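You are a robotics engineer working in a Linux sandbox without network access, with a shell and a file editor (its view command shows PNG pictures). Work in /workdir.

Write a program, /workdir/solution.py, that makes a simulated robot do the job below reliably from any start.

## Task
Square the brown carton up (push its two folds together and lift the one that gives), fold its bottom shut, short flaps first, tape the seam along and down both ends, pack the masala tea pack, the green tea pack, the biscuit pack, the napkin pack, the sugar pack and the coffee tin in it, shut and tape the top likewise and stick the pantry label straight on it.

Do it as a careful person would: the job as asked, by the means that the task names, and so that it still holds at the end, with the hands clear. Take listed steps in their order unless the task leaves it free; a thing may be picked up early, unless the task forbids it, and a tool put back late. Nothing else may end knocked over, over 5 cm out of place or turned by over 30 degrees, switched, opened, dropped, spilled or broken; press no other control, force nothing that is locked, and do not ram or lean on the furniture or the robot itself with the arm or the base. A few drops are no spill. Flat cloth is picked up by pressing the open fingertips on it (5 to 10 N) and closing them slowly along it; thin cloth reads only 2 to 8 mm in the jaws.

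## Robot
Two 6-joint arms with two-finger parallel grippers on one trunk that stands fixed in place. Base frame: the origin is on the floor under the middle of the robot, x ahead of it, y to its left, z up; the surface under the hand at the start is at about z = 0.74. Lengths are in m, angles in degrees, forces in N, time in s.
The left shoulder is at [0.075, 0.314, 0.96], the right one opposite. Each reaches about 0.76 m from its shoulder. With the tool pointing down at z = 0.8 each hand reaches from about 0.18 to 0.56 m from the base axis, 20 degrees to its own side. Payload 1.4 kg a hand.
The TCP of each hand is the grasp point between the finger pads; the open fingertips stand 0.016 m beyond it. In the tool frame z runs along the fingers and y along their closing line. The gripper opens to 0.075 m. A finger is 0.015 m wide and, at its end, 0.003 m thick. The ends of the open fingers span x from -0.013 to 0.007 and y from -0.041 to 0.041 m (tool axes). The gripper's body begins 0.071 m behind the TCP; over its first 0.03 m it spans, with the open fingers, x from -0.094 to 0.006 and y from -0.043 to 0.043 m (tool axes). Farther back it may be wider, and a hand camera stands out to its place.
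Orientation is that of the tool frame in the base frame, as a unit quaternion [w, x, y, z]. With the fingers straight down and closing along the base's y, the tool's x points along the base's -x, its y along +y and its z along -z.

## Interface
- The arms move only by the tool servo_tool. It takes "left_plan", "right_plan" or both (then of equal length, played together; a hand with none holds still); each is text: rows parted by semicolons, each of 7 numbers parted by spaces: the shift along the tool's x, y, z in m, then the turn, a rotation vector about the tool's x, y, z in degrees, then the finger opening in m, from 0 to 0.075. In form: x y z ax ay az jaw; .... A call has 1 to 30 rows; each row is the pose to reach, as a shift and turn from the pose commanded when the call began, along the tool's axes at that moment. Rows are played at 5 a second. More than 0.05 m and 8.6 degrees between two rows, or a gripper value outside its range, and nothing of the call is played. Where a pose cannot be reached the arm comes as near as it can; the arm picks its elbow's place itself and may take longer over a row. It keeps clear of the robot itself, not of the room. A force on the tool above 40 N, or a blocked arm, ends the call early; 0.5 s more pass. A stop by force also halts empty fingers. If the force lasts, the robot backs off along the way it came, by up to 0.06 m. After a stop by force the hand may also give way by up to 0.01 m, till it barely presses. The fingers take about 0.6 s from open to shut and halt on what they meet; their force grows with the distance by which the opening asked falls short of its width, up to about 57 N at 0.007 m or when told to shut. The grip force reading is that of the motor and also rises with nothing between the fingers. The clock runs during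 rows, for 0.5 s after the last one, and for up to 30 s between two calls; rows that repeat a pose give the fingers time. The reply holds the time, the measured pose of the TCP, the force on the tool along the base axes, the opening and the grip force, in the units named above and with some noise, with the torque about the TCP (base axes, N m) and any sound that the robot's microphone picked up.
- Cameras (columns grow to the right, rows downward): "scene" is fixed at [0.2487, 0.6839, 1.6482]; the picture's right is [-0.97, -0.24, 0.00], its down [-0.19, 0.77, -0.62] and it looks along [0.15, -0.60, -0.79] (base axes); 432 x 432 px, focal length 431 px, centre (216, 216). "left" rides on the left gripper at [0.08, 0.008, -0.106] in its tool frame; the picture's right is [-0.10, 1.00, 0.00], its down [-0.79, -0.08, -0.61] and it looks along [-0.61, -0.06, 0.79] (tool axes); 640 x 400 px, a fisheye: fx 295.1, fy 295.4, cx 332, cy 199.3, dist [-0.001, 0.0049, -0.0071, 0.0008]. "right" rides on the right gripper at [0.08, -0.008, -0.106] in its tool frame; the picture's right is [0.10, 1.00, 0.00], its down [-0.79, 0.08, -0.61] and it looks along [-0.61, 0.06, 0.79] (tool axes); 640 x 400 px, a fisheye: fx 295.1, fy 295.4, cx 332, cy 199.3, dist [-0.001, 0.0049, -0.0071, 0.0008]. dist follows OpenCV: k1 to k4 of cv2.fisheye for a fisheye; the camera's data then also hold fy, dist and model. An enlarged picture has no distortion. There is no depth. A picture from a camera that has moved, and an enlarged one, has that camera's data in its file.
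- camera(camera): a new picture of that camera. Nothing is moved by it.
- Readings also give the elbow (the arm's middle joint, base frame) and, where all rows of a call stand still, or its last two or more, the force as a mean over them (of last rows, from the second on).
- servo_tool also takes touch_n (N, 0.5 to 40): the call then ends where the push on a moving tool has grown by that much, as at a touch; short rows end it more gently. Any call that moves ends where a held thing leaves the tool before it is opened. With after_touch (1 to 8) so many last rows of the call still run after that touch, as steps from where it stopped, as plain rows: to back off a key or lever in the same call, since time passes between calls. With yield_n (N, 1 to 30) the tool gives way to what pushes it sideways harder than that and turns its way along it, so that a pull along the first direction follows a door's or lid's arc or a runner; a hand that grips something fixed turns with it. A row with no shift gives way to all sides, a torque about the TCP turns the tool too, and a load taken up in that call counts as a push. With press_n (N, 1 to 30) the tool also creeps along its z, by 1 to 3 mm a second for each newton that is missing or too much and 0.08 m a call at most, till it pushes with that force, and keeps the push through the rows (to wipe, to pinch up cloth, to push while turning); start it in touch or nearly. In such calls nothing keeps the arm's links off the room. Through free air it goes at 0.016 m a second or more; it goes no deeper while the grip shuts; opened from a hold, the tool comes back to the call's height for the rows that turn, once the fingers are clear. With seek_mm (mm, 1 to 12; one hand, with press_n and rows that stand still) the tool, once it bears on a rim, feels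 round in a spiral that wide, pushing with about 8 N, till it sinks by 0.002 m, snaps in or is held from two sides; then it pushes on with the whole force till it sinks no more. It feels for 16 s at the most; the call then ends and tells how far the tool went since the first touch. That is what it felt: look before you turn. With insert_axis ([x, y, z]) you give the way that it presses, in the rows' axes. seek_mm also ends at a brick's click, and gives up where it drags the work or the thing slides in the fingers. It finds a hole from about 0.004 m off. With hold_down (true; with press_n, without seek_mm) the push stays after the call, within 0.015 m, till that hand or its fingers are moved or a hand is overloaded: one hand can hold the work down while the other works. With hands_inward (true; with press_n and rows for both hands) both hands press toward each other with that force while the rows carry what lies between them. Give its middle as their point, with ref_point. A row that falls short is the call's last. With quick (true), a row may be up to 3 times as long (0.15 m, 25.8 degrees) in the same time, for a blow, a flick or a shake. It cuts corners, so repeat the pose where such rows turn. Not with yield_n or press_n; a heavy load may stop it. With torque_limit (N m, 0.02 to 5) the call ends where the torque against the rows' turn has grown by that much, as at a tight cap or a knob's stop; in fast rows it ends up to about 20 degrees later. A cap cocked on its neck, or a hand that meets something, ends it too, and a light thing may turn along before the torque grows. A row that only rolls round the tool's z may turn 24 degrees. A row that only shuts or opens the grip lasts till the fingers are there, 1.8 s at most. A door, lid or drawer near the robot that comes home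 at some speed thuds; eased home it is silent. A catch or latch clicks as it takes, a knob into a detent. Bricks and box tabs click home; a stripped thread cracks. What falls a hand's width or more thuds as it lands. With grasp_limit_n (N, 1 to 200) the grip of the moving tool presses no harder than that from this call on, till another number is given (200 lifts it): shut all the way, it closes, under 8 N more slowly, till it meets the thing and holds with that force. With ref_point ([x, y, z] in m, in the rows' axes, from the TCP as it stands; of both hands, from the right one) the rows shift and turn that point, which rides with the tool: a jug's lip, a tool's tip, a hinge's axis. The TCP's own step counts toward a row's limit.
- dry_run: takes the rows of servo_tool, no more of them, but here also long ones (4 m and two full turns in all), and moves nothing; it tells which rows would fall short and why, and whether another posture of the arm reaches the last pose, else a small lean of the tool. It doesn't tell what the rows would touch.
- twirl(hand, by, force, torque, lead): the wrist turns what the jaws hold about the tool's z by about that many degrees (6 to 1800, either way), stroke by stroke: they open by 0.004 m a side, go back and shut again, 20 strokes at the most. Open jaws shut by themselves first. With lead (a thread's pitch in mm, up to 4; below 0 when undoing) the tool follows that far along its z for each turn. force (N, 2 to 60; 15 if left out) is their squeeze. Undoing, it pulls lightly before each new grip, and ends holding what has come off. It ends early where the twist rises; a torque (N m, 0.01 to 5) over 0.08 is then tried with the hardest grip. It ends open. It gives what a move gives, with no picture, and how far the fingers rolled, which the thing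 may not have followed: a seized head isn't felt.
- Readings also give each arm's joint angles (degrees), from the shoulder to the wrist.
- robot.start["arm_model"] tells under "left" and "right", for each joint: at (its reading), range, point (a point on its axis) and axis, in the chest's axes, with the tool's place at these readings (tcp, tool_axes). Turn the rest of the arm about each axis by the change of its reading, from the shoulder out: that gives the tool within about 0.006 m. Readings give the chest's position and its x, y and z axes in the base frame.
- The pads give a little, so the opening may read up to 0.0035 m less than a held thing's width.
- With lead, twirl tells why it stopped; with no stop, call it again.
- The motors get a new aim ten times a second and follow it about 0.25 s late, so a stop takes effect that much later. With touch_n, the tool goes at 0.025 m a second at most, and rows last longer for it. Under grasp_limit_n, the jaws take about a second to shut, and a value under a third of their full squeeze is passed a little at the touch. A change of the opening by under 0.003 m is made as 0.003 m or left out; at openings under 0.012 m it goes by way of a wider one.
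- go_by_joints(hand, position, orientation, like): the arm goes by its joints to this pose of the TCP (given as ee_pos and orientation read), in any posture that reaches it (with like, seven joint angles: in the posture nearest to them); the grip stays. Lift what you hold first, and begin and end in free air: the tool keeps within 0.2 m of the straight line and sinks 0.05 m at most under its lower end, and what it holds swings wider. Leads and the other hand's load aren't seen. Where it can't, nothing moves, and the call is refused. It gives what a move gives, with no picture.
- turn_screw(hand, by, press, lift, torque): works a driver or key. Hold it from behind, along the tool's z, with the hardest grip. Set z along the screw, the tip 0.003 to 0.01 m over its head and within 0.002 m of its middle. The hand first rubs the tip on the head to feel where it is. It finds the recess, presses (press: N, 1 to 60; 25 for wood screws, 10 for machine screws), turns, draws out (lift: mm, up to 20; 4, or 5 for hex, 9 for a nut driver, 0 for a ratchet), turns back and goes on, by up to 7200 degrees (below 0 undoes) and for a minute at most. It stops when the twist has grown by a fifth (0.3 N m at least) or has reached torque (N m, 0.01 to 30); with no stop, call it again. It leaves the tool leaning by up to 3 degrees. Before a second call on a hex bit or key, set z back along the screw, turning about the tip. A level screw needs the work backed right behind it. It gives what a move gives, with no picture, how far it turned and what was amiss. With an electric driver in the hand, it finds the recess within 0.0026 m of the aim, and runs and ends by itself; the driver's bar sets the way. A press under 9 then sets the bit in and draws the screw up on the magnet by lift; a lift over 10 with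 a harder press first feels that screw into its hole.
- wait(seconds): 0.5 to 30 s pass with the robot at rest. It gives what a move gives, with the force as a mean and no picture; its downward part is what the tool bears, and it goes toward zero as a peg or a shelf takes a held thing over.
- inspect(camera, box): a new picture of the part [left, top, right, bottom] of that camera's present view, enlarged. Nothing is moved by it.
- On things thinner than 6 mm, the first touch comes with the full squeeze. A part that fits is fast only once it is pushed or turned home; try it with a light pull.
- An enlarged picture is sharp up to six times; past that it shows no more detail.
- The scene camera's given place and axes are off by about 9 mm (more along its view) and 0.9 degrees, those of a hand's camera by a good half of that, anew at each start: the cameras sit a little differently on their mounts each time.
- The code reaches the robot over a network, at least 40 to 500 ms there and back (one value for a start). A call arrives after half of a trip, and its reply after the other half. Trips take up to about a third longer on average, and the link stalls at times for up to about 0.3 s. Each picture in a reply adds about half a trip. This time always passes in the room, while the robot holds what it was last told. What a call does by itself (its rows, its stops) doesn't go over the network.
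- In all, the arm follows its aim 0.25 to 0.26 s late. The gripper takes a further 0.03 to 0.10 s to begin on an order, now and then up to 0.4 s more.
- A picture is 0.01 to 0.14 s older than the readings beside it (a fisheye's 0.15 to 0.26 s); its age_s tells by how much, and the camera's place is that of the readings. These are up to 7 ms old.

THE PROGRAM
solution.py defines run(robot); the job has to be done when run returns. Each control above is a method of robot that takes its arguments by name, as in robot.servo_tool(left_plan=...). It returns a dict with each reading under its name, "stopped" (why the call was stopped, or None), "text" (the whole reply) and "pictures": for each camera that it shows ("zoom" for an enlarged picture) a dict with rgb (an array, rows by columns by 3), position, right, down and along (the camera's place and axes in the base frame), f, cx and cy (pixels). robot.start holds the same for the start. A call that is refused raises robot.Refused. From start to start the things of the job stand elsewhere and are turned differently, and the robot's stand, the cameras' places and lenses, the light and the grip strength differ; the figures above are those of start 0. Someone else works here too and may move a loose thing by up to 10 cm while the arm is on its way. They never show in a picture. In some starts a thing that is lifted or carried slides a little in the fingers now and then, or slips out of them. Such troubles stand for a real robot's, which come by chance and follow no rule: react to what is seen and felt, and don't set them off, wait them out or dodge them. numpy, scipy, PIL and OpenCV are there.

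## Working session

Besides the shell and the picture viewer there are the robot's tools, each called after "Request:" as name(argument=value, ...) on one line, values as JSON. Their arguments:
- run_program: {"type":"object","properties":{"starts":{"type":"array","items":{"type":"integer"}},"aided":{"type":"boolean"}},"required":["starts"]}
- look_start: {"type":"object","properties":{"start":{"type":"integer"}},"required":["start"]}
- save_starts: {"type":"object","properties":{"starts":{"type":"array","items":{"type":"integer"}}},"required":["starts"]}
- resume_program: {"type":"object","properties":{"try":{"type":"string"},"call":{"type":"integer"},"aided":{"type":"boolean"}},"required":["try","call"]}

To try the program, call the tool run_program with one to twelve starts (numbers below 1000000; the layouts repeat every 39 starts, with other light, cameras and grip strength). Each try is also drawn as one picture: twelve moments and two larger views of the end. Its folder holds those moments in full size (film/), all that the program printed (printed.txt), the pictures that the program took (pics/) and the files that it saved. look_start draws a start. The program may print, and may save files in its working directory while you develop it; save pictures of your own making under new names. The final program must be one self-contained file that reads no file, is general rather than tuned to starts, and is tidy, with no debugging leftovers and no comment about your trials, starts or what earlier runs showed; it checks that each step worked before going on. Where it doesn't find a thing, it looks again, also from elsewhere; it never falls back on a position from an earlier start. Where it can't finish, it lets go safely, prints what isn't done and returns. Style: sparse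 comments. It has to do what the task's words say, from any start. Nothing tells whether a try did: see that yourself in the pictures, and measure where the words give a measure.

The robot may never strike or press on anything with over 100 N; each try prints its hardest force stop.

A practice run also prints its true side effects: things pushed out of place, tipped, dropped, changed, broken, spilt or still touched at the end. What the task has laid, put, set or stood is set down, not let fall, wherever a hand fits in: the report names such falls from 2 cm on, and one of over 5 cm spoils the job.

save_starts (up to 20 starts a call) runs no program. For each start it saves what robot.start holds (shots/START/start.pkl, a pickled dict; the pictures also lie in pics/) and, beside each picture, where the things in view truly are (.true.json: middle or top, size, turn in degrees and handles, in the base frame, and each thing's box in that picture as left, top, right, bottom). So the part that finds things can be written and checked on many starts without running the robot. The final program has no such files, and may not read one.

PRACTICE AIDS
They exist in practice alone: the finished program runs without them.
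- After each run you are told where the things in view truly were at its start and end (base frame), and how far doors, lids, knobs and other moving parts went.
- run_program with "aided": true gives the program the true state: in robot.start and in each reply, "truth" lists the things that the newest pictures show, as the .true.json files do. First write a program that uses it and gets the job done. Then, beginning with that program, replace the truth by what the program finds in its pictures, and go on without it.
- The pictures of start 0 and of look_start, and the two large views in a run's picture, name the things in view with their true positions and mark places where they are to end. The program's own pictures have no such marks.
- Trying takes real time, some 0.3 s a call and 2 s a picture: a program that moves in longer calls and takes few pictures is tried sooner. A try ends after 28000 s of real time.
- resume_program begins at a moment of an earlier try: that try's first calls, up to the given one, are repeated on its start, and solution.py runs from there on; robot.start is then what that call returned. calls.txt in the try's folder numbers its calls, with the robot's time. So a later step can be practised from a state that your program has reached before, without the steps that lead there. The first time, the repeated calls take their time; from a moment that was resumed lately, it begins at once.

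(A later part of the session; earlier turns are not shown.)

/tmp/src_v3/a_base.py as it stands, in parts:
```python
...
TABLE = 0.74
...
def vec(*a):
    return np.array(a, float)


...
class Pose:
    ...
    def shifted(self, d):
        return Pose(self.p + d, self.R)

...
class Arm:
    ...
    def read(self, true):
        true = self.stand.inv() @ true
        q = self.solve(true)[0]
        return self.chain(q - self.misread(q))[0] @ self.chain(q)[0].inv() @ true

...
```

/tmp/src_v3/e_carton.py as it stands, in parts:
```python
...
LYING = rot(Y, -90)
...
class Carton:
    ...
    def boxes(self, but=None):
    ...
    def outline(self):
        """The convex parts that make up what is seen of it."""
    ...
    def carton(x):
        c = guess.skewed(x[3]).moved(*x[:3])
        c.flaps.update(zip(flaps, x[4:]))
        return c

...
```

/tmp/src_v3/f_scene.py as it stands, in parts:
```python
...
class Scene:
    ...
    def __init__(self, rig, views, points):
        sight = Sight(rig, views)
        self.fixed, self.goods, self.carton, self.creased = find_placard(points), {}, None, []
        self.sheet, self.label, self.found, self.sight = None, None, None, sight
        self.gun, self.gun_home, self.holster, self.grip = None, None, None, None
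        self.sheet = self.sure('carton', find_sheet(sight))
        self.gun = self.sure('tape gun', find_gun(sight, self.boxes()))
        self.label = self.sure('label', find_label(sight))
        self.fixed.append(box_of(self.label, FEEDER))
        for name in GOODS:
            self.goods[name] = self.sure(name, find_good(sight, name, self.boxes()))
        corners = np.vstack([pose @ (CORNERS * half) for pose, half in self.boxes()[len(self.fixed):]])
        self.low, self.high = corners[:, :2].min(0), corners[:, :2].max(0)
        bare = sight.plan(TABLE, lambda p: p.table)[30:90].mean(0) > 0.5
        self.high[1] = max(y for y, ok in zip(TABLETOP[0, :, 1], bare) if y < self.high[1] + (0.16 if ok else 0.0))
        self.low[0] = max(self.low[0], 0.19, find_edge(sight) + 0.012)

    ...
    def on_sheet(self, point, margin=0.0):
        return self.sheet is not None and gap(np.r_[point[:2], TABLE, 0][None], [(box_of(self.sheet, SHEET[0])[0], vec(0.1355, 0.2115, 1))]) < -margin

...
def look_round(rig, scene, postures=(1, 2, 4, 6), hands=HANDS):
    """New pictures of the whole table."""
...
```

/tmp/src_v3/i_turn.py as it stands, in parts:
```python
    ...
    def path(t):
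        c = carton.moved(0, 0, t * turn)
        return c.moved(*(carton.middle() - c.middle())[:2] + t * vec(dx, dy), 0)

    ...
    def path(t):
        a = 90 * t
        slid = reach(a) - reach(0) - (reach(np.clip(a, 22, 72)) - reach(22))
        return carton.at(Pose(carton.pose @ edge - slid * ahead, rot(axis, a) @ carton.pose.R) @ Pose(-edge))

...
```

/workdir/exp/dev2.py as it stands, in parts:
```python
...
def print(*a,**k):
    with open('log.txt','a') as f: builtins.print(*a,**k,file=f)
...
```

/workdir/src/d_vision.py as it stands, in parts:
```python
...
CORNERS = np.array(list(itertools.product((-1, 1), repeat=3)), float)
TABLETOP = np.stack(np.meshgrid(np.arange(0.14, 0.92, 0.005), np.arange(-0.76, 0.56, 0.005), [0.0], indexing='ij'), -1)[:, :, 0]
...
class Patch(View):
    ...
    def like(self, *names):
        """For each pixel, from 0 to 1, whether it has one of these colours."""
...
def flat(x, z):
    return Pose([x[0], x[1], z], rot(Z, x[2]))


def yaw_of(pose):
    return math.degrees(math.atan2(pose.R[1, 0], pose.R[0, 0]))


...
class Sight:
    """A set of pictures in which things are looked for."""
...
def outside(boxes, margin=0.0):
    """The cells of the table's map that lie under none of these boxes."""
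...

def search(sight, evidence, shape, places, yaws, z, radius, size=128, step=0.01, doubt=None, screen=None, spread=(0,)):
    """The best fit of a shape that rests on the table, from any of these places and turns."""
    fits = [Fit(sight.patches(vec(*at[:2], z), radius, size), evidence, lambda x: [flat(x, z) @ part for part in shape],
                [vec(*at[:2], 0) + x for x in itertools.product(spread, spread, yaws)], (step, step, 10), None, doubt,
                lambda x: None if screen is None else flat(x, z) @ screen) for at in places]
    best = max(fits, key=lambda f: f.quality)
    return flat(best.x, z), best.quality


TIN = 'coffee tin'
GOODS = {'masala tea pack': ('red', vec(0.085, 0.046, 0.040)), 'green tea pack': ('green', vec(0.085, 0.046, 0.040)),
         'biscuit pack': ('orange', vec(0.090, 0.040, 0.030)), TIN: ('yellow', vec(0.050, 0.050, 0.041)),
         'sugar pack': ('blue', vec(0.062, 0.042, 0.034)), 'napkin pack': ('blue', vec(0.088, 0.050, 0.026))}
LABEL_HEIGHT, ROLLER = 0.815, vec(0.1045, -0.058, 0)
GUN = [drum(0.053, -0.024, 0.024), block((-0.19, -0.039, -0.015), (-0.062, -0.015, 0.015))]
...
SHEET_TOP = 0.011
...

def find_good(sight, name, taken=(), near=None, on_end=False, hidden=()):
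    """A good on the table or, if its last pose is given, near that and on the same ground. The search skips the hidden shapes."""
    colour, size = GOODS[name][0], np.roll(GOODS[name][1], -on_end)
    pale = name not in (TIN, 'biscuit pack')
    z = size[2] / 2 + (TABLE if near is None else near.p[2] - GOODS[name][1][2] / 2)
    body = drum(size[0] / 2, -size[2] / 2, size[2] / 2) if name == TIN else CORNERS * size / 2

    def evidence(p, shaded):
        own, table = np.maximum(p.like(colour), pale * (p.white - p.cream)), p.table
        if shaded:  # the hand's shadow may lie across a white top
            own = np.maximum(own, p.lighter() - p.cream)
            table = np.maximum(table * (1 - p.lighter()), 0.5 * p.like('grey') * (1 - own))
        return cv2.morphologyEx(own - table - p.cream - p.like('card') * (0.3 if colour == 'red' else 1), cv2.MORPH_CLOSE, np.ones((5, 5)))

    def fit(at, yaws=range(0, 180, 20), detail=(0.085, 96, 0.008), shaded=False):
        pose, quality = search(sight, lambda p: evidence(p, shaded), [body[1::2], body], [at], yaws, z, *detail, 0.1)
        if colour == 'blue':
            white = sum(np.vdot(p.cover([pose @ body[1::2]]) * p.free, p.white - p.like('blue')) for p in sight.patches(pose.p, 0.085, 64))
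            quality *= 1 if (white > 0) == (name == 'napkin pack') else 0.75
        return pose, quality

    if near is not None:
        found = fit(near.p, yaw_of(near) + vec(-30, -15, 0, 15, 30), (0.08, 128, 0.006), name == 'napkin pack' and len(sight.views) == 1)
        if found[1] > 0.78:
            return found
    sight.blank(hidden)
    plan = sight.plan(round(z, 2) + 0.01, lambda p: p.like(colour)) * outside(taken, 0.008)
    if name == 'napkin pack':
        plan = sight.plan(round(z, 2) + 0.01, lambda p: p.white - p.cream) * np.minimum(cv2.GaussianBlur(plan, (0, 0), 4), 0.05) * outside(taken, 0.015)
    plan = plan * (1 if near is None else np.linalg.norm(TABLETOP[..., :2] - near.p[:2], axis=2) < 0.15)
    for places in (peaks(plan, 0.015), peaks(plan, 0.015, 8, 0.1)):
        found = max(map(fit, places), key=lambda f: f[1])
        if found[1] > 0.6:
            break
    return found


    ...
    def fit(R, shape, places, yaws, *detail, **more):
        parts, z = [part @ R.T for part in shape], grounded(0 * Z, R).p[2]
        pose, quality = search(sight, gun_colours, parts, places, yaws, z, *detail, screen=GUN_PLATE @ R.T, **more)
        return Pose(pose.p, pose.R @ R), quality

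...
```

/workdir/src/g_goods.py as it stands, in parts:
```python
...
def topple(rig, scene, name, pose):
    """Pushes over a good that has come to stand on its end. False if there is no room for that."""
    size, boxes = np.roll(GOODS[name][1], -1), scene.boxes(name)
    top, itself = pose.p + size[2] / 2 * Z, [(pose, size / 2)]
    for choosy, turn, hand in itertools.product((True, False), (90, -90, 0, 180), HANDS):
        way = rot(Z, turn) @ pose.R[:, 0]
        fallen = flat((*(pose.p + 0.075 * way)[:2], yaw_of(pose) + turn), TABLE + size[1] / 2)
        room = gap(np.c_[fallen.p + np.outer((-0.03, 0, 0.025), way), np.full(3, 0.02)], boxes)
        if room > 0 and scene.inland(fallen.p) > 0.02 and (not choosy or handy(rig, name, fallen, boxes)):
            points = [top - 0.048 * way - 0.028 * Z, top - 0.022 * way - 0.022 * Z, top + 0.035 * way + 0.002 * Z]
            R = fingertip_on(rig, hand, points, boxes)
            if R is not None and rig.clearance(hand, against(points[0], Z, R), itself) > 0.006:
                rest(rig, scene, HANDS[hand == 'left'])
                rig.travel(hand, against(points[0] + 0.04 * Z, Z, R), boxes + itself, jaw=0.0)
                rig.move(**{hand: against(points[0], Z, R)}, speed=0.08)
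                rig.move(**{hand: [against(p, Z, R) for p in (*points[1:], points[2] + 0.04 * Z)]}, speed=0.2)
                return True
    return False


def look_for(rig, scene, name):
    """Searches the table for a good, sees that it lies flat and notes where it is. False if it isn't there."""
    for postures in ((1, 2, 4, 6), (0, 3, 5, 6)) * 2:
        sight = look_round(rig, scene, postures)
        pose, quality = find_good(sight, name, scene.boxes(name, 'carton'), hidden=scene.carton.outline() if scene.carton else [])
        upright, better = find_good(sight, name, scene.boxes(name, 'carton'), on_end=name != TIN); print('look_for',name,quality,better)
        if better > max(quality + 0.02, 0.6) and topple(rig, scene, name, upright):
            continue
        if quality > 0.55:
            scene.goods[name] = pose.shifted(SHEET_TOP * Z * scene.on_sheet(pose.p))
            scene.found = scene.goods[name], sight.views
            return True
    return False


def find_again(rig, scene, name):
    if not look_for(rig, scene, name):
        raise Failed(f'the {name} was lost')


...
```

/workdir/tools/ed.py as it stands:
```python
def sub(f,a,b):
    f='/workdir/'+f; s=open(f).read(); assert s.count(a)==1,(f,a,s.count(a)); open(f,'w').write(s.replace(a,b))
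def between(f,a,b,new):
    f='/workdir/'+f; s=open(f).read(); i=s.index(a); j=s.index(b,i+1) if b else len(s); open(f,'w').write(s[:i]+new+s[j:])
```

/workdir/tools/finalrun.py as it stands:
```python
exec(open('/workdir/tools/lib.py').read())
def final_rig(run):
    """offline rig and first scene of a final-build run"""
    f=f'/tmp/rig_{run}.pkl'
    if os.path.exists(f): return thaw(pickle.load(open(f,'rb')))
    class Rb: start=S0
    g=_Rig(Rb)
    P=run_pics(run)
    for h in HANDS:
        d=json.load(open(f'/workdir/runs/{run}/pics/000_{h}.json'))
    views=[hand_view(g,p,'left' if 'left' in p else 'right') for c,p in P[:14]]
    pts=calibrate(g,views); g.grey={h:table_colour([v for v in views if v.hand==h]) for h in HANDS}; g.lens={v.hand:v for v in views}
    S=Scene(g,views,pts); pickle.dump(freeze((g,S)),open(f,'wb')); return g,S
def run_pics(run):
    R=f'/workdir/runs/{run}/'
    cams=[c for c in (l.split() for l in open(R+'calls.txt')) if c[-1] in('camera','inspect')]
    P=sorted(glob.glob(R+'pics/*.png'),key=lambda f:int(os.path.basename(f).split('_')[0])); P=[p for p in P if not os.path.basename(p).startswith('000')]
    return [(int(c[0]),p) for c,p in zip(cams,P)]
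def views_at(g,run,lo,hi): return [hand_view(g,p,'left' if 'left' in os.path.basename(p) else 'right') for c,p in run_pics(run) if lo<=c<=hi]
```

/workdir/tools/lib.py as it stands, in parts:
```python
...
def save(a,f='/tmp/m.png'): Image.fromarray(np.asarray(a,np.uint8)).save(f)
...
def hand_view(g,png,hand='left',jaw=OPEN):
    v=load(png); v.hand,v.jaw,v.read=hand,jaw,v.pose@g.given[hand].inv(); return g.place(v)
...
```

View /tmp/m.png

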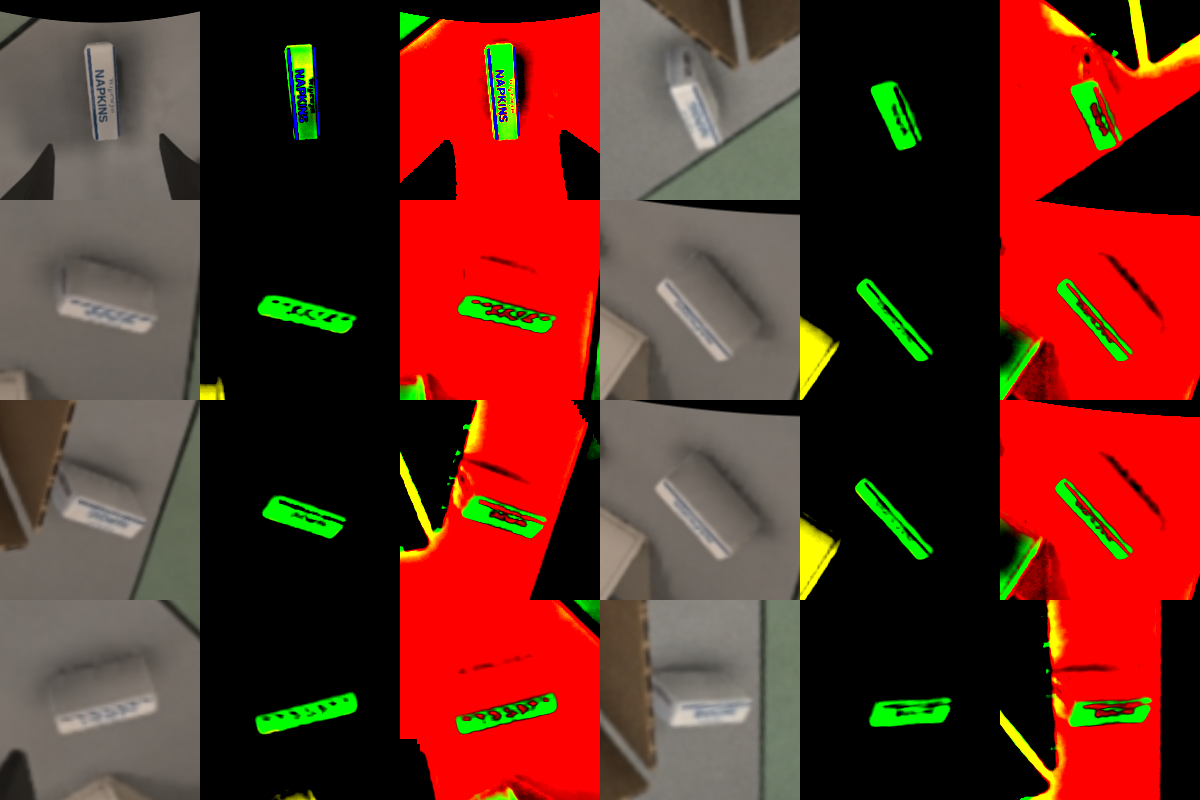

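```bash
cd /workdir; python3 - <<'E'
from PIL import Image
a=Image.open('runs/127_start458/film.png').crop((0,0,1280,600)); b=Image.open('runs/128_start462/film.png').crop((0,0,1280,600))
m=Image.new('RGB',(1280,1200)); m.paste(a,(0,0)); m.paste(b,(0,600)); m.save('/tmp/f.png')
E
cat src/m_label.py src/z_run.py; python3 - <<'E'
import numpy as np
for r in ('127_start458','127_start457','128_start462'):
    c=[l.split() for l in open(f'/workdir/runs/{r}/calls.txt')]
    t=np.array([float(x[1]) for x in c if x[-1]=='camera'])
    print(r,np.histogram(t,np.arange(0,3300,100))[0])
print([(x[0],x[1]) for x in c if x[-1]=='camera'][-16:])
E
```

```text
PINCH, DROOP = -0.042, 14
PEELING = ((-0.055, 0.012), (-0.072, 0.04), (-0.085, 0.085), (-0.085, 0.125))


def label_pinch(label, way, along=PINCH, up=0.0):
    """The hand's pose with its fingertips above and below a spot on the label's middle line."""
    pitch, swerve, flip = way
    R = label.R @ rot(Y, pitch)
    R = frame(R @ rot(Z, swerve) @ X, y=flip * R[:, 2])
    return Pose(label @ vec(along, 0, up) - R @ TIP, R)


def label_place(carton, side):
    """On a long flap, beside the seam and along it."""
    return carton.pose @ Pose(vec(side * 0.043, -0.01, CARD / 2), rot(Z, 90))


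def laying(place, way, slope):
    """The hand's pose with the label's free end at its place and the rest rising at this slope."""
    return label_pinch(place, (25, *way[1:]), 0.057 - 0.1 * cosd(slope), 0.1 * sind(slope))


def fit_label(sight, guess, steps):
    """Fits the label's outline. The steps are those of its place and of its turns about its own axes."""
    def pose(x):
        return guess @ Pose(x[:3], from_rotvec(np.radians(x[3:])))

    def evidence(p):
        return 2 * np.clip(p.light / 0.3 + 0.3, 0, 1) * (np.linalg.norm(p.tint, axis=2) < 0.3) - 1

    fit = Fit(sight.patches(guess.p, 0.1, 200), evidence, lambda x: [pose(x) @ LABEL], [np.zeros(6)], steps)
    return pose(fit.x), fit.quality


def plan_label(rig, scene, carton):
    """How easy it is at best to take and lay the label, with the way to pinch it and the flap to stick it on."""
    boxes, options = scene.boxes('label', 'carton'), []
    for way in itertools.product((25, 32, 40, 48, 18), (0, -15, 15, -30, 30), (1, -1)):
        poses = [label_pinch(scene.label, way, *step) for step in ((-0.095, 0.015), (PINCH, 0), PEELING[-1])]
        taking = min(ease(rig, 'right', p, boxes + carton.boxes(), shape=hand_shape(0.04)) for p in poses) - abs(way[0] - 25) / 4 - abs(way[1]) / 6
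        for side in (1, -1):
            poses = [laying(label_place(carton, side), way, slope) for slope in (4, 55)]
            options.append((taking + min(ease(rig, 'right', p, boxes) for p in poses), way, side))
    return max(options, key=lambda o: o[0])


def take_label(rig, scene, way):
    """Pinches the end of the label that overhangs the feeder and peels the label off. False if it was not there."""
    rest(rig, scene, 'left')
    rig.travel('right', label_pinch(scene.label, way, -0.095, 0.015), scene.boxes(), jaw=0.04)
    label, quality = fit_label(Sight(rig, [rig.look('right')]), scene.label, (0.005, 0.005, 0.003, 0, 0, 4)); print('label',label,quality,rig.robot.T['pantry label']['centre'])
    if quality < 0.7 or np.linalg.norm(label.p - scene.label.p) > 0.03:
        return False
    rig.move(right=label_pinch(label, way, -0.075), speed=0.06)
    rig.move(right=label_pinch(label, way).shifted(rig.settle('right', label_pinch(label, way, -0.075))), speed=0.04)
    trim = rig.settle('right', label_pinch(label, way))
    rig.move(right=[0.02, 0.01, 0.0, 0.0, 0.0], grasp_limit_n=30); ls(rig,'shut')
    rig.move(right=[label_pinch(label, way, *step).shifted(trim) for step in PEELING], speed=0.04); ls(rig,'peeled')
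    return True


def show_label(rig, scene, way, place):
    """Brings the label over its place and looks how it hangs. Returns the way that it is truly held, or None."""
    hanging = label_pinch(Pose(0 * Z), (-DROOP, *way[1:])).inv()
    rig.load['right'] = np.c_[hanging @ np.array([(0, 0, 0), (0.035, 0.015, 0), (0.035, -0.015, 0)]), (0.04, 0.03, 0.03)]
    rig.travel('right', laying(place, way, 42).shifted(0.045 * Z), scene.boxes('label'), speed=0.1, spin=25)
    guess = rig.pose('right') @ hanging
    rig.travel('left', vantage(rig, 'left', guess @ LABEL, scene.boxes(), guess.R[:, 2]), scene.boxes(), jaw=OPEN)
    seen, quality = fit_label(Sight(rig, [rig.look('left')]), guess, (0.005, 0.005, 0, 0, 4, 4)); print('hanging',guess,seen,quality); ls(rig,'hang')
    askew = yaw_of(guess.inv() @ seen)
    held = quality > 0.6 or rig.width('right') > 0.00015
    return (way[0], way[1] - askew * (abs(askew) > 4 and quality > 0.45), way[2]) if held else None


def dab(rig, place, along, force=0.0, up=0.0):
    """The command with which the left fingertips press on the label."""
    point = place @ vec(along, 0, up)
    return rig.arm['left'].braced(against(point, Z, place.R @ rot(Y, 20) @ frame(-Z, x=X)), [(point, force * Z)])


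def lay_label(rig, scene, way, place):
    """The free end touches first. The left hand holds it while the right one lets go, then presses it on all over."""
    rig.travel('left', dab(rig, place, 0.08, 0, 0.07), scene.boxes(), jaw=0.0)
    above = laying(place, way, 42).shifted(0.015 * Z)
    rig.move(right=above, speed=0.05)
    trim = rig.settle('right', above)
    rig.move(right=[laying(place, way, slope).shifted(trim) for slope in (42, 34, 26, 18, 10, 5)], speed=0.03); ls(rig,'laid')
    rig.move(left=[dab(rig, place, along, *push) for along in (0.045, 0.015) for push in ((0, 0.012), (0,), (7,), (7,), (0,))][:-1], speed=0.05)
    held, rig.load['right'] = rig.cmd['right'].shifted(0.003 * Z), None
    rig.move(right=[(held, 0.012)] * 3 + [held.shifted(-0.035 * place.R[:, 0]), held @ Pose(-0.08 * Z)], speed=0.03); ls(rig,'free')
    rest(rig, scene, 'right')
    rig.move(left=[dab(rig, place, 0.015), dab(rig, place, 0.015, 0, 0.012)], speed=0.05)
    for jaw, spots in ((0.0, np.linspace(0.052, -0.052, 9)), (0.054, np.linspace(-0.052, 0.052, 7))):
        rig.move(left=[(dab(rig, place, along, *push), jaw) for along in spots for push in ((0, 0.012), (0,), (7,), (7,), (0,), (0, 0.012))], speed=0.08); ls(rig,'dabbed')
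    rig.move(left=dab(rig, place, 0.052, 0, 0.05))


def fetch_label(rig, scene):
    """Brings the label over the carton, which first makes way for the hand at the feeder. Returns the grip and the label's place."""
    bring(rig, scene, scene.bench, near=0.03, askew=8)
    if aside := max((0, 0.04, 0.07, 0.1), key=lambda y: plan_label(rig, scene, scene.carton.moved(0, y, 0))[0] - 100 * y):
        bring(rig, scene, Pose(scene.carton.middle() + aside * Y, scene.bench.R), near=0.02, askew=8)
    for _ in range(4):
        score, way, side = plan_label(rig, scene, scene.carton); print('label plan',round(score),way,side,aside)
        if score < -60:
            raise Failed('the label is out of reach')
        place = label_place(scene.carton, side)
        if take_label(rig, scene, way) and (way := show_label(rig, scene, way, place)):
            return way, place
        rig.load['right'] = None
        scene.label = scene.sure('label', find_label(look_round(rig, scene, (2, 4, 5, 6), ['right'])))
    raise Failed('the label could not be taken')


def stick_label(rig, scene):
    if scene.label is not None:
        way, place = fetch_label(rig, scene)
        scene.label = None
        lay_label(rig, scene, way, place)
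    carton = see_carton(rig, scene)
    fits = (fit_label(scene.sight, label_place(carton, side), (0.005, 0.005, 0, 0, 0, 4)) for side in (1, -1))
    seen, quality = max(fits, key=lambda f: f[1]); print('stuck',carton.pose.inv()@seen,quality); ls(rig,'end')
    if quality < 0.5 or angle(seen.R, label_place(carton, 1).R) > 8:
        raise Failed('the label does not sit straight on the carton')


STEPS = (('make room', make_room),
         ('square the carton up', square_up),
         ('stand it on end', lambda rig, scene: set_on_end(rig, scene, scene.bench)),
         ('fold the short bottom flaps', fold_bottom_short),
         ('fold the long bottom flaps', fold_long),
         ('tape the bottom from one end', tape_end),
         ('turn the carton round', half_turn),
         ('tape the bottom from the other end', tape_end),
         ('lay the carton on its side', lay_down),
         ('stand it on its bottom', lambda rig, scene: set_on_end(rig, scene, scene.stowage)),
         ('pack the goods', pack),
         ('fold the short top flaps', fold_top_short),
         ('fold the long top flaps', fold_long),
         ('tape the top from one end', tape_end),
         ('turn the carton round again', half_turn),
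         ('tape the top from the other end', tape_end),
         ('put the tape gun back', return_gun),
         ('stick the label on', stick_label),
         ('take the hands away', rest))


def get_clear(rig, scene):
    """Sets down whatever a hand holds and takes both hands away."""
    for hand in HANDS:
        rig.rebase(hand)
        if rig.load[hand] is not None or rig.width(hand) > rig.jaw[hand] + 0.001:
            rig.weight[hand] = None
            rig.touch(hand, -Z, 0.3)
            let_go(rig, hand, min(OPEN, rig.width(hand) + 0.02))
            rig.move(**{hand: rig.pose(hand).shifted(0.08 * Z)}, speed=0.06)
    for hand in cramped_first(rig, scene, HANDS) if scene else ():
        try:
            rest(rig, scene, hand)
        except Failed:
            rig.move(**{hand: rig.pose(hand).shifted(0.08 * Z)}, speed=0.06)


def attempt(rig, scene, name, step):
    """Does a step. After a mishap the hands get clear, the carton is looked at and the step is begun anew."""
    for _ in range(2):
        try:
            return step(rig, scene)
        except (Failed, rig.robot.Refused) as mishap:
            print(f'Trying again to {name}: {mishap}.')
            get_clear(rig, scene)
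            if scene.carton is not None:
                see_carton(rig, scene)
    return step(rig, scene)


def run(robot):
    rig, scene, todo = Rig(robot), None, list(STEPS)
    try:
        scene = take_stock(rig)
        while todo:
            attempt(rig, scene, *todo[0])
            todo.pop(0)
    except Exception as mishap:
        print(f'Stopped: {mishap}. Not done: {", ".join(name for name, _ in todo)}.')
        with contextlib.suppress(robot.Refused):
            get_clear(rig, scene)
    else:
        print('The carton is packed, taped and labelled.')
127_start458 [17 12  8 10  6  4  4  9 12  9 17 20 11 14  9  8  7  9  5  6 17  5  4  6
  6  4  7  7  8  9  3  2]
127_start457 [16  8 11 10  4  4  6  7  6  8  8  7  6  3  6  4  4  6  4  5  6  7  8  6
  7  2  0  0  0  0  0  0]
128_start462 [17 13 10  8  6  4  7  8  7  9  7  6  4  6  4  7  6  4  7  7 10  8  4  4
  0  0  0  0  0  0  0  0]
[('929', '2102.3'), ('954', '2148.9'), ('957', '2159.3'), ('963', '2174.8'), ('964', '2175.1'), ('966', '2178.2'), ('968', '2181.5'), ('975', '2193.5'), ('978', '2202.4'), ('989', '2224.4'), ('1007', '2292.1'), ('1008', '2292.3'), ('1013', '2306.2'), ('1014', '2306.4'), ('1017', '2308.6'), ('1018', '2308.8')]
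```

View /tmp/f.png

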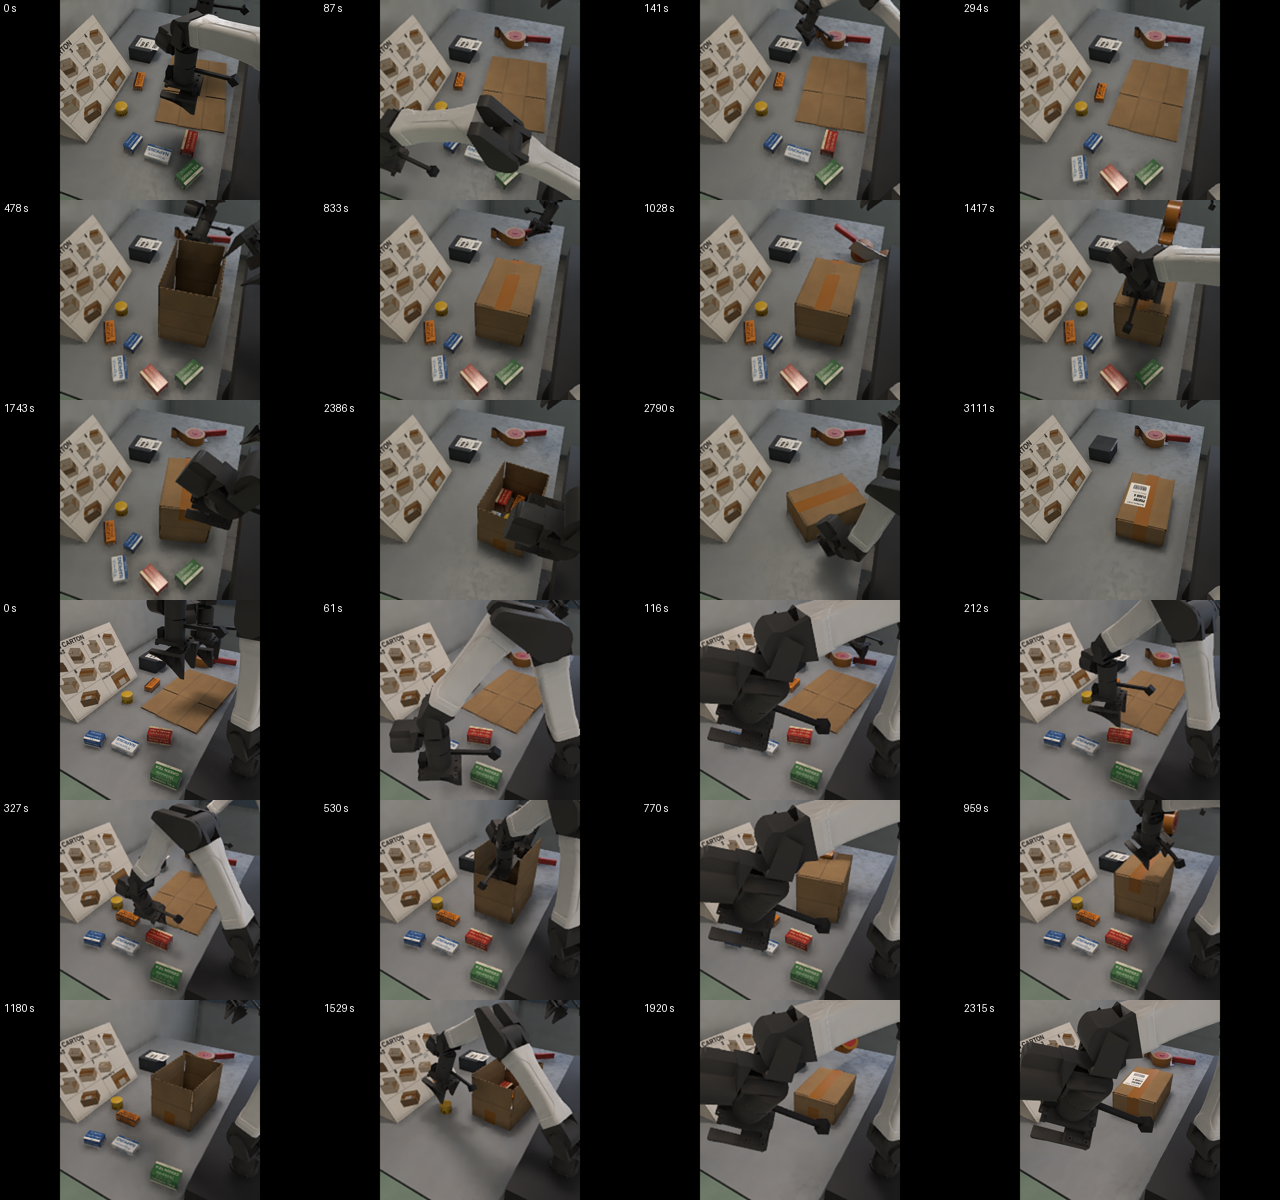

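```bash
cd /workdir; cp -r src /tmp/src_v4; cat tools/ed.py; grep -n "find_good\|on_end\b" src/*.py exp/dev*.py | grep -v "set_on_end"; cat > /tmp/e.py <<'E'
exec(open('/workdir/tools/ed.py').read())
f='src/d_vision.py'
sub(f,'''LABEL_HEIGHT, ROLLER =''','''LYING, ON_SIDE, ON_END = [0, 1, 2], [0, 2, 1], [1, 2, 0]
LABEL_HEIGHT, ROLLER =''')
sub(f,'''def find_good(sight, name, taken=(), near=None, on_end=False, hidden=()):''','''def find_good(sight, name, taken=(), near=None, stance=LYING, hidden=()):''')
sub(f,'''np.roll(GOODS[name][1], -on_end)''','''GOODS[name][1][stance]''')
sub(f,'''* np.minimum(cv2.GaussianBlur(plan, (0, 0), 4), 0.05) * outside(taken, 0.015)''','''* np.clip(cv2.GaussianBlur(plan, (0, 0), 4), 0.01, 0.05) * outside(taken, 0.015)''')
sub(f,'''    plan = sight.plan(round(z, 2) + 0.01, lambda p: p.like(colour)) * outside(taken, 0.008)
    if name == 'napkin pack':
        plan = sight.plan(round(z, 2) + 0.01, lambda p: p.white - p.cream)''','''    plan = sight.plan(round(z, 2) + 0.01, lambda p: p.like(colour)) * outside(taken, 0.008)
    if name == 'napkin pack':
        plan = sight.plan(round(z + size[2] / 2, 2), lambda p: p.white - p.cream)''')
E
python3 /tmp/e.py; cat > /tmp/t.py <<'E'
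exec(open('/workdir/tools/finalrun.py').read())
run='128_start466'; g,S=final_rig(run)
N='napkin pack'
S.sheet=None
for n in ('masala tea pack','green tea pack','biscuit pack'): del S.goods[n]
S.goods['sugar pack']=flat((.314,.292,0),.757)
old=flat((.577,.256,-118),TABLE+.013)
for c in (675,678,696):
    print(c,[(p.p,round(yaw_of(p)),round(float(q),2)) for p,q in [find_good(Sight(g,views_at(g,run,c,c)),N,S.boxes(N),old,st) for st in (LYING,ON_SIDE,ON_END)]])
for lo,hi in ((700,714),(716,728),(744,759),(761,773),(787,801),(803,815)):
    vs=views_at(g,run,lo,hi)
    for e in (LYING,ON_SIDE,ON_END):
        p,q=find_good(Sight(g,vs),N,S.boxes(N),stance=e); print(lo,len(vs),e,p.p,round(yaw_of(p)),round(q,2))
E
time python3 /tmp/t.py
```

```text
def sub(f,a,b):
    f='/workdir/'+f; s=open(f).read(); assert s.count(a)==1,(f,a,s.count(a)); open(f,'w').write(s.replace(a,b))
def between(f,a,b,new):
    f='/workdir/'+f; s=open(f).read(); i=s.index(a); j=s.index(b,i+1) if b else len(s); open(f,'w').write(s[:i]+new+s[j:])
src/d_vision.py:206:def find_good(sight, name, taken=(), near=None, on_end=False, hidden=()):
src/d_vision.py:208:    colour, size = GOODS[name][0], np.roll(GOODS[name][1], -on_end)
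src/f_scene.py:29:            self.goods[name] = self.sure(name, find_good(sight, name, self.boxes()))
src/g_goods.py:52:    pose, quality = find_good(sight, name, others, old, hidden=scene.carton.outline() if scene.carton else [])
src/g_goods.py:56:        (_, lying), (upright, better) = (find_good(Sight(rig, views + sight.views), name, others, old, on_end) for on_end in (False, True))
src/g_goods.py:92:        pose, quality = find_good(sight, name, scene.boxes(name, 'carton'), hidden=scene.carton.outline() if scene.carton else [])
src/g_goods.py:93:        upright, better = find_good(sight, name, scene.boxes(name, 'carton'), on_end=name != TIN); print('look_for',name,quality,better)
src/g_goods.py:112:        pose, quality = find_good(sight, name, scene.boxes(name), old)Traceback (most recent call last):
  File "/tmp/t.py", line 9, in <module>
    print(c,[(p.p,round(yaw_of(p)),round(float(q),2)) for p,q in [find_good(Sight(g,views_at(g,run,c,c)),N,S.boxes(N),old,st) for st in (LYING,ON_SIDE,ON_END)]])
                                                                  ~~~~~~~~~^^^^^^^^^^^^^^^^^^^^^^^^^^^^^^^^^^^^^^^^^^^^^^^^^^
  File "lib", line 881, in find_good
IndexError: arrays used as indices must be of integer (or boolean) type

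real	0m0.636s
user	0m0.620s
sys	0m0.161s
```

```bash
cd /workdir; grep -n "LYING\|ON_SIDE\|ON_END" src/*.py exp/dev*.py
```

```text
src/d_vision.py:194:LYING, ON_SIDE, ON_END = [0, 1, 2], [0, 2, 1], [1, 2, 0]
src/d_vision.py:207:def find_good(sight, name, taken=(), near=None, stance=LYING, hidden=()):
src/e_carton.py:5:LYING = rot(Y, -90)
src/h_square.py:57:    return Carton(sheet @ Pose(vec(-HIGH / 2, 0, (WIDE + CARD) / 2), LYING)).skewed(skew)
src/i_turn.py:85:    scene.carton = Carton(Pose(scene.carton.pose @ (-HIGH * Z), rot(Z, carton.yaw()) @ LYING), shut=True)
```

```bash
cd /workdir; sed -i 's/^LYING, ON_SIDE/ON_FACE, ON_SIDE/; s/stance=LYING/stance=ON_FACE/' src/d_vision.py; sed -i 's/LYING/ON_FACE/g' /tmp/t.py; time python3 /tmp/t.py
```

```text
675 [(array([0.581, 0.24 , 0.753]), 74, 0.73), (array([0.584, 0.264, 0.765]), 69, 0.71), (array([0.582, 0.263, 0.784]), -105, 0.9)]
678 [(array([0.583, 0.242, 0.753]), -110, 0.8), (array([0.582, 0.243, 0.765]), 81, 0.59), (array([0.59 , 0.263, 0.784]), -104, 0.87)]
696 [(array([0.582, 0.243, 0.753]), 42, 0.54), (array([0.585, 0.249, 0.765]), -125, 0.79), (array([0.344, 0.292, 0.784]), 155, 0.67)]
700 8 [0, 1, 2] [0.606 0.247 0.753] 56 0.47
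700 8 [0, 2, 1] [0.577 0.241 0.765] 58 0.67
700 8 [1, 2, 0] [ 0.719 -0.368  0.784] 79 0.59
716 7 [0, 1, 2] [0.604 0.238 0.753] 52 0.47
716 7 [0, 2, 1] [0.574 0.25  0.765] 61 0.66
716 7 [1, 2, 0] [ 0.311 -0.664  0.784] 37 0.48
744 8 [0, 1, 2] [0.608 0.245 0.753] 56 0.46
744 8 [0, 2, 1] [0.582 0.249 0.765] 59 0.66
744 8 [1, 2, 0] [ 0.728 -0.367  0.784] 81 0.53
761 7 [0, 1, 2] [0.606 0.239 0.753] 52 0.45
761 7 [0, 2, 1] [0.575 0.249 0.765] 64 0.65
761 7 [1, 2, 0] [ 0.717 -0.367  0.784] 45 0.88
787 8 [0, 1, 2] [0.607 0.247 0.753] 56 0.46
787 8 [0, 2, 1] [0.576 0.24  0.765] 57 0.64
787 8 [1, 2, 0] [ 0.713 -0.362  0.784] -148 0.63
803 7 [0, 1, 2] [0.606 0.239 0.753] 48 0.46
803 7 [0, 2, 1] [0.578 0.253 0.765] 62 0.67
803 7 [1, 2, 0] [ 0.715 -0.366  0.784] 49 0.9
real	0m16.977s
user	0m17.145s
sys	0m0.467s
```

```bash
cd /workdir; cat > /tmp/e.py <<'E'
exec(open('/workdir/tools/ed.py').read())
f='src/d_vision.py'
sub(f,'''    """A good on the table or, if its last pose is given, near that and on the same ground. The search skips the hidden shapes."""''',
'''    """A good on the table or, if its last pose is given, near that and on the same ground. The search skips the hidden shapes.
    In any stance, its height is given as if it lay on its face."""''')
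sub(f,'''    z = size[2] / 2 + (TABLE if near is None else near.p[2] - GOODS[name][1][2] / 2)
''','''    rise = (size[2] - GOODS[name][1][2]) / 2
    z = TABLE + size[2] / 2 if near is None else near.p[2] + rise
''')
sub(f,'''        return pose, quality

    if near is not None:
        found = fit(''','''        return pose.shifted(-rise * Z), quality

    if near is not None:
        found = fit(''')
sub(f,'''        found = max(map(fit, places), key=lambda f: f[1])
''','''        found = max(((pose, quality * ~outside([(pose, 0 * size)], 0.004)[~outside(taken)].any()) for pose, quality in map(fit, places)), key=lambda f: f[1])
''') if 0 else None
sub(f,'''        found = max(map(fit, places), key=lambda f: f[1])
''','''        found = max(((pose, quality * vacant(pose.p, taken)) for pose, quality in map(fit, places)), key=lambda f: f[1])
''')
sub(f,'''def search(sight, evidence''','''def vacant(point, boxes):
    return outside(boxes).flat[np.linalg.norm(TABLETOP[..., :2] - point[:2], axis=2).argmin()]


def search(sight, evidence''')
f='src/f_scene.py'
sub(f,'''        self.sheet, self.label, self.found, self.sight = None, None, None, sight
''','''        self.sheet, self.label, self.found, self.sight = None, None, None, sight
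        self.stance = dict.fromkeys(GOODS, ON_FACE)
''')
f='src/g_goods.py'
sub(f,'''    pose, quality = find_good(sight, name, others, old, hidden=scene.carton.outline() if scene.carton else [])
''','''    pose, quality = find_good(sight, name, others, old, scene.stance[name], scene.carton.outline() if scene.carton else [])
''')
sub(f,'''        (_, lying), (upright, better) = (find_good(Sight(rig, views + sight.views), name, others, old, on_end) for on_end in (False, True))
''','''        (_, lying), (upright, better) = (find_good(Sight(rig, views + sight.views), name, others, old, s) for s in (scene.stance[name], ON_END))
''')
sub(f,'''    size, boxes = np.roll(GOODS[name][1], -1), scene.boxes(name)
    top, itself = pose.p + size[2] / 2 * Z, [(pose, size / 2)]
''','''    size, boxes = GOODS[name][1][ON_END], scene.boxes(name)
    top = pose.p + (size[2] - size[1] / 2) * Z
    itself = [(Pose(top - size[2] / 2 * Z, pose.R), size / 2)]
''')
between(f,'def look_for(','def find_again(','''def look_for(rig, scene, name):
    """Searches the table for a good, sees that it is not on its end and notes how it lies. False if it isn't there."""
    too_far = Pose(vec(0.5, min(scene.goods[name].p[1] - 0.15, -0.25) - 1, 0)), np.ones(3)
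    taken, hidden = scene.boxes(name, 'carton') + [too_far], scene.carton.outline() if scene.carton else []
    for postures in ((1, 2, 4, 6), (0, 3, 5, 6)) * 2:
        sight = look_round(rig, scene, postures)
        fits = [(*find_good(sight, name, taken, None, s, hidden), s) for s in ([ON_FACE] if name == TIN else [ON_FACE, ON_SIDE, ON_END])]
        pose, quality, stance = max(fits[:2], key=lambda f: f[1] + 0.05 * (f[2] is ON_FACE))
        upright, better, _ = fits[-1]; print('look_for',name,[round(float(f[1]),2) for f in fits])
        if better > max(quality + 0.02, 0.6) and topple(rig, scene, name, upright):
            continue
        if quality > 0.55:
            scene.goods[name], scene.stance[name] = pose.shifted(SHEET_TOP * Z * scene.on_sheet(pose.p)), stance
            scene.found = scene.goods[name], sight.views
            return True
    return False


''')
sub(f,'''find_good(sight, name, scene.boxes(name), old)''','''find_good(sight, name, scene.boxes(name), old, scene.stance[name])''')
E
python3 /tmp/e.py; cat > tools/t_phantom.py <<'E'
exec(open('/workdir/tools/finalrun.py').read())
def job(run):
    try: g,S=final_rig(run)
    except Exception as e: return f'{run} {e!r}'
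    out=run+' '
    for N in ('napkin pack','sugar pack'):
      P=S.goods[N]; far=Pose(vec(0.5, min(P.p[1] - 0.15, -0.25) - 1, 0)), np.ones(3)
      for gone in (0,1):
        for post in ((1,2,4,6),(0,3,5,6)):
            pics=run_pics(run)[:14]; vs=[hand_view(g,pics[k+o][1],h) for h,o in (('left',0),('right',7)) for k in post]
            s=Sight(g,vs); taken=S.boxes(*([] if gone else [N]),'carton')+[far]
            fits=[find_good(s,N,taken,None,st,[P@(CORNERS*(GOODS[N][1]/2+.008))]*gone) for st in (ON_FACE,ON_SIDE,ON_END)]
            out+=('G' if gone else ' ')+'/'.join(f'{100*q:.0f}'+('' if gone or np.linalg.norm((p.p-P.p)[:2])<.03 else '!')+(f'@{p.p[0]:.2f},{p.p[1]:.2f}' if gone and q>.55 else '') for p,q in fits)+' '
      out+='| '
    return out
if __name__=='__main__':
    import multiprocessing as mp
    with mp.Pool(2) as p:
        for r in p.imap(job,[os.path.basename(r) for r in sys.argv[1:]]): print(r,flush=True)
E
nproc; time python3 tools/t_phantom.py runs/12[78]_*
```

```text
2
127_start454  78/73/65  75/73/68 G26/0/46 G14/0/13 |  85/81/75  85/76/63 G0/0/0 G29/31/36 | 
127_start455  82/79/69!  78/69/51 G60@0.22,0.59/54/69@0.67,0.05 G38/0/8 |  90/88/74  82/74/48 G0/0/0 G0/0/0 | 
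127_start456  91/90/61  83/62/66 G25/12/55@0.55,0.03 G54/50/58@0.55,0.03 |  95/93/79  92/87/48 G0/0/0 G23/16/26 | 
127_start457  83/73/52!  80/67/62 G72@0.71,0.48/37/28 G62@1.22,-0.07/55/49 |  93/89/78  86/77/71 G0/0/0 G22/13/26 | 
127_start458  82/65/57  79/65/42 G45/0/49 G66@0.14,0.56/16/29 |  91/86/73  90/82/59 G0/0/0 G0/8/3 | 
127_start459  84/85/60!  75/65!/54! G20/70@0.43,0.17/49 G13/8/3 |  90/85/73  94/90/62 G0/0/0 G7/2/64@0.62,-0.15 | 
127_start460  72/63/61  74/63/54! G0/0/56@0.61,0.13 G0/1/58@0.71,0.15 |  91/87/74  88/81/45 G0/0/0 G37/29/17 | 
127_start461  85/70/66  82/65/48! G0/0/53 G18/0/1 |  95/93/76  91/83/63 G0/0/0 G0/0/0 | 
128_start462  85/71/43  88/66/64 G0/57@0.33,0.20/34 G64@0.92,0.06/47/63@0.51,0.30 |  95/88/67  96/89/76 G0/0/0 G0/0/0 | 
128_start463  80/72/57!  82/68/70! G22/22/21 G55@0.33,0.14/54/44 |  93/90/81  93/85/77 G0/0/0 G42/42/42 | 
128_start464  82/73/58!  79/62/1! G0/44/23 G0/0/1 |  95/89/82  94/87/78 G0/0/0 G0/0/43 | 
128_start465  78/66/43  80/62/45! G51/57@0.64,0.32/41 G24/54/46 |  88/81/67!  89/81/68 G0/0/42 G0/0/8 | 
128_start466  80/71/67!  82/72/61! G35/27/12 G23/7/27 |  87/81/74!  90/83/46 G0/0/0 G25/32/0 | 
128_start467  86/78/52  83/70/63 G0/0/0 G59@0.25,0.01/47/47 |  90/84/71  87/80/75 G0/0/0 G30/30/17 | 
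128_start468  82/74/56!  76/62/63 G0/50/56@0.58,0.04 G65@1.07,-0.12/0/40 |  94/92/81  86/80/69 G0/0/0 G0/0/7 | 
128_start469  82/67/60  78/60/59 G45/0/54 G54/55/50 |  89/93/71  89/80/51 G44/39/0 G23/32/27 | 
real	3m1.305s
user	5m48.750s
sys	0m4.524s
```

Request:
save_starts(starts=[466])

```text
shots/466: start.pkl, pics/000_scene.true.json, pics/000_right.true.json, pics/000_left.true.json
```

```bash
cd /workdir; cat > /tmp/e.py <<'E'
exec(open('/workdir/tools/ed.py').read())
f='src/g_goods.py'
between(f,'def look_for(','def find_again(','''def beyond(scene, name):
    """Boxes over the places that a good can't have got to."""
    places = (scene.high[0] + 1.03, 0), (0.5, scene.high[1] + 1.03), (0.5, min(scene.goods[name].p[1] - 0.15, -0.25) - 1)
    return [(Pose(vec(*place, 0)), np.ones(3)) for place in places]


def look_for(rig, scene, name):
    """Searches the table for a good, sees that it is not on its end and notes how it lies. False if it isn't there."""
    taken, hidden, views = scene.boxes(name, 'carton') + beyond(scene, name), scene.carton.outline() if scene.carton else [], []
    for postures in ((1, 2, 4, 6), (0, 3, 5, 6)) * 2:
        enough, views = 0.55 if views else 0.72, views[-8:] + look_round(rig, scene, postures).views
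        sight = Sight(rig, views)
        fits = [(*find_good(sight, name, taken, None, s, hidden), s) for s in ([ON_FACE] if name == TIN else [ON_FACE, ON_SIDE, ON_END])]
        pose, quality, stance = max(fits[:2], key=lambda f: f[1] + 0.05 * (f[2] is ON_FACE))
        upright, better, _ = fits[-1]; print('look_for',name,[round(float(f[1]),2) for f in fits])
        if better > max(quality + 0.02, enough, 0.6) and topple(rig, scene, name, upright):
            views = []
        elif quality > enough:
            scene.goods[name], scene.stance[name] = pose.shifted(SHEET_TOP * Z * scene.on_sheet(pose.p)), stance
            scene.found = scene.goods[name], views
            return True
    return False


''')
E
python3 /tmp/e.py; cat > tools/t_phantom.py <<'E'
exec(open('/workdir/tools/finalrun.py').read())
def job(run):
    try: g,S=final_rig(run)
    except Exception as e: return f'{run} {e!r}'
    out=run+' '
    for N in ('napkin pack',):
      P=S.goods[N]
      for gone in (0,1):
        for post in ((1,2,4,6),range(7)):
            pics=run_pics(run)[:14]; vs=[hand_view(g,pics[k+o][1],h) for h,o in (('left',0),('right',7)) for k in post]
            s=Sight(g,vs); taken=S.boxes(*([] if gone else [N]),'carton')+beyond(S,N)
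            fits=[find_good(s,N,taken,None,st,[P@(CORNERS*(GOODS[N][1]/2+.008))]*gone) for st in (ON_FACE,ON_SIDE,ON_END)]
            out+=('G' if gone else ' ')+'/'.join(f'{100*q:.0f}'+('' if gone or np.linalg.norm((p.p-P.p)[:2])<.03 else '!')+(f'@{p.p[0]:.2f},{p.p[1]:.2f}' if gone and q>.55 else '') for p,q in fits)+' '
    return out
if __name__=='__main__':
    import multiprocessing as mp
    with mp.Pool(2) as p:
        for r in p.imap(job,[os.path.basename(r) for r in sys.argv[1:]]): print(r,flush=True)
E
time python3 tools/t_phantom.py runs/12[78]_*
cat > /tmp/t.py <<'E'
exec(open('/workdir/tools/finalrun.py').read())
run='128_start466'; g,S=final_rig(run)
N='napkin pack'
S.sheet=None
for n in ('masala tea pack','green tea pack','biscuit pack'): del S.goods[n]
S.goods['sugar pack']=flat((.314,.292,0),.757)
for lo,hi in ((700,714),(700,728),(744,773),(787,815)):
    vs=views_at(g,run,lo,hi)
    print(lo,len(vs),[(p.p,round(yaw_of(p)),round(float(q),2)) for p,q in (find_good(Sight(g,vs),N,S.boxes(N)+beyond(S,N),stance=e) for e in (ON_FACE,ON_SIDE,ON_END))])
E
python3 /tmp/t.py
```

```text
127_start454  78/73/65  79/73/49 G26/0/46 G40/0/1 
127_start455  82/79/69!  83/79/65! G0/0/69@0.67,0.05 G52/61@0.17,0.28/69@0.67,0.05 
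127_start456  91/90/61  85/72/57 G0/0/55@0.55,0.03 G20/35/55 
127_start457  83/73/52!  82/75/56! G67@0.25,-0.18/51/46 G53/53/56@0.54,0.11 
127_start458  82/65/57  84/58/59 G7/2/49 G11/0/63@0.45,0.14 
127_start459  84/85/60!  84/84/60! G20/70@0.43,0.17/49 G24/14/55@0.59,-0.12 
127_start460  72/63/61  72/63/62 G0/0/56@0.61,0.13 G0/0/56@0.61,0.13 
127_start461  85/70/66  83/65/54 G0/0/53 G27/1/59@0.47,0.12 
128_start462  85/71/43  87/64/58 G1/57@0.33,0.20/34 G0/2/0 
128_start463  80/72/57!  82/63/55! G4/35/12 G34/54/55 
128_start464  82/73/58!  82/65/62 G0/0/0 G0/0/0 
128_start465  78/66/43  82/65/48! G51/57@0.64,0.32/41 G20/51/48 
128_start466  80/71/67!  81/70/65! G0/0/1 G0/0/1 
128_start467  86/78/52  86/79/52 G7/0/0 G50/37/44 
128_start468  82/74/56!  79/67/61! G0/50/56@0.58,0.04 G0/50/61@0.56,0.04 
128_start469  82/67/60  83/66/61 G53/0/54 G61@0.30,-0.04/59@0.29,0.04/51 
700 8 [(array([0.606, 0.247, 0.753]), 56, 0.47), (array([0.577, 0.241, 0.753]), 58, 0.67), (array([0.615, 0.275, 0.753]), 57, 0.45)]
700 15 [(array([0.604, 0.243, 0.753]), 54, 0.48), (array([0.576, 0.241, 0.753]), 58, 0.66), (array([0.615, 0.275, 0.753]), 59, 0.43)]
744 15 [(array([0.607, 0.242, 0.753]), 58, 0.46), (array([0.577, 0.242, 0.753]), 59, 0.66), (array([0.623, 0.268, 0.753]), -66, 0.42)]
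787 15 [(array([0.605, 0.241, 0.753]), 58, 0.46), (array([0.576, 0.24 , 0.753]), 57, 0.64), (array([0.61 , 0.243, 0.753]), 99, 0.62)]
real	1m29.423s
user	2m51.940s
sys	0m2.884s
```

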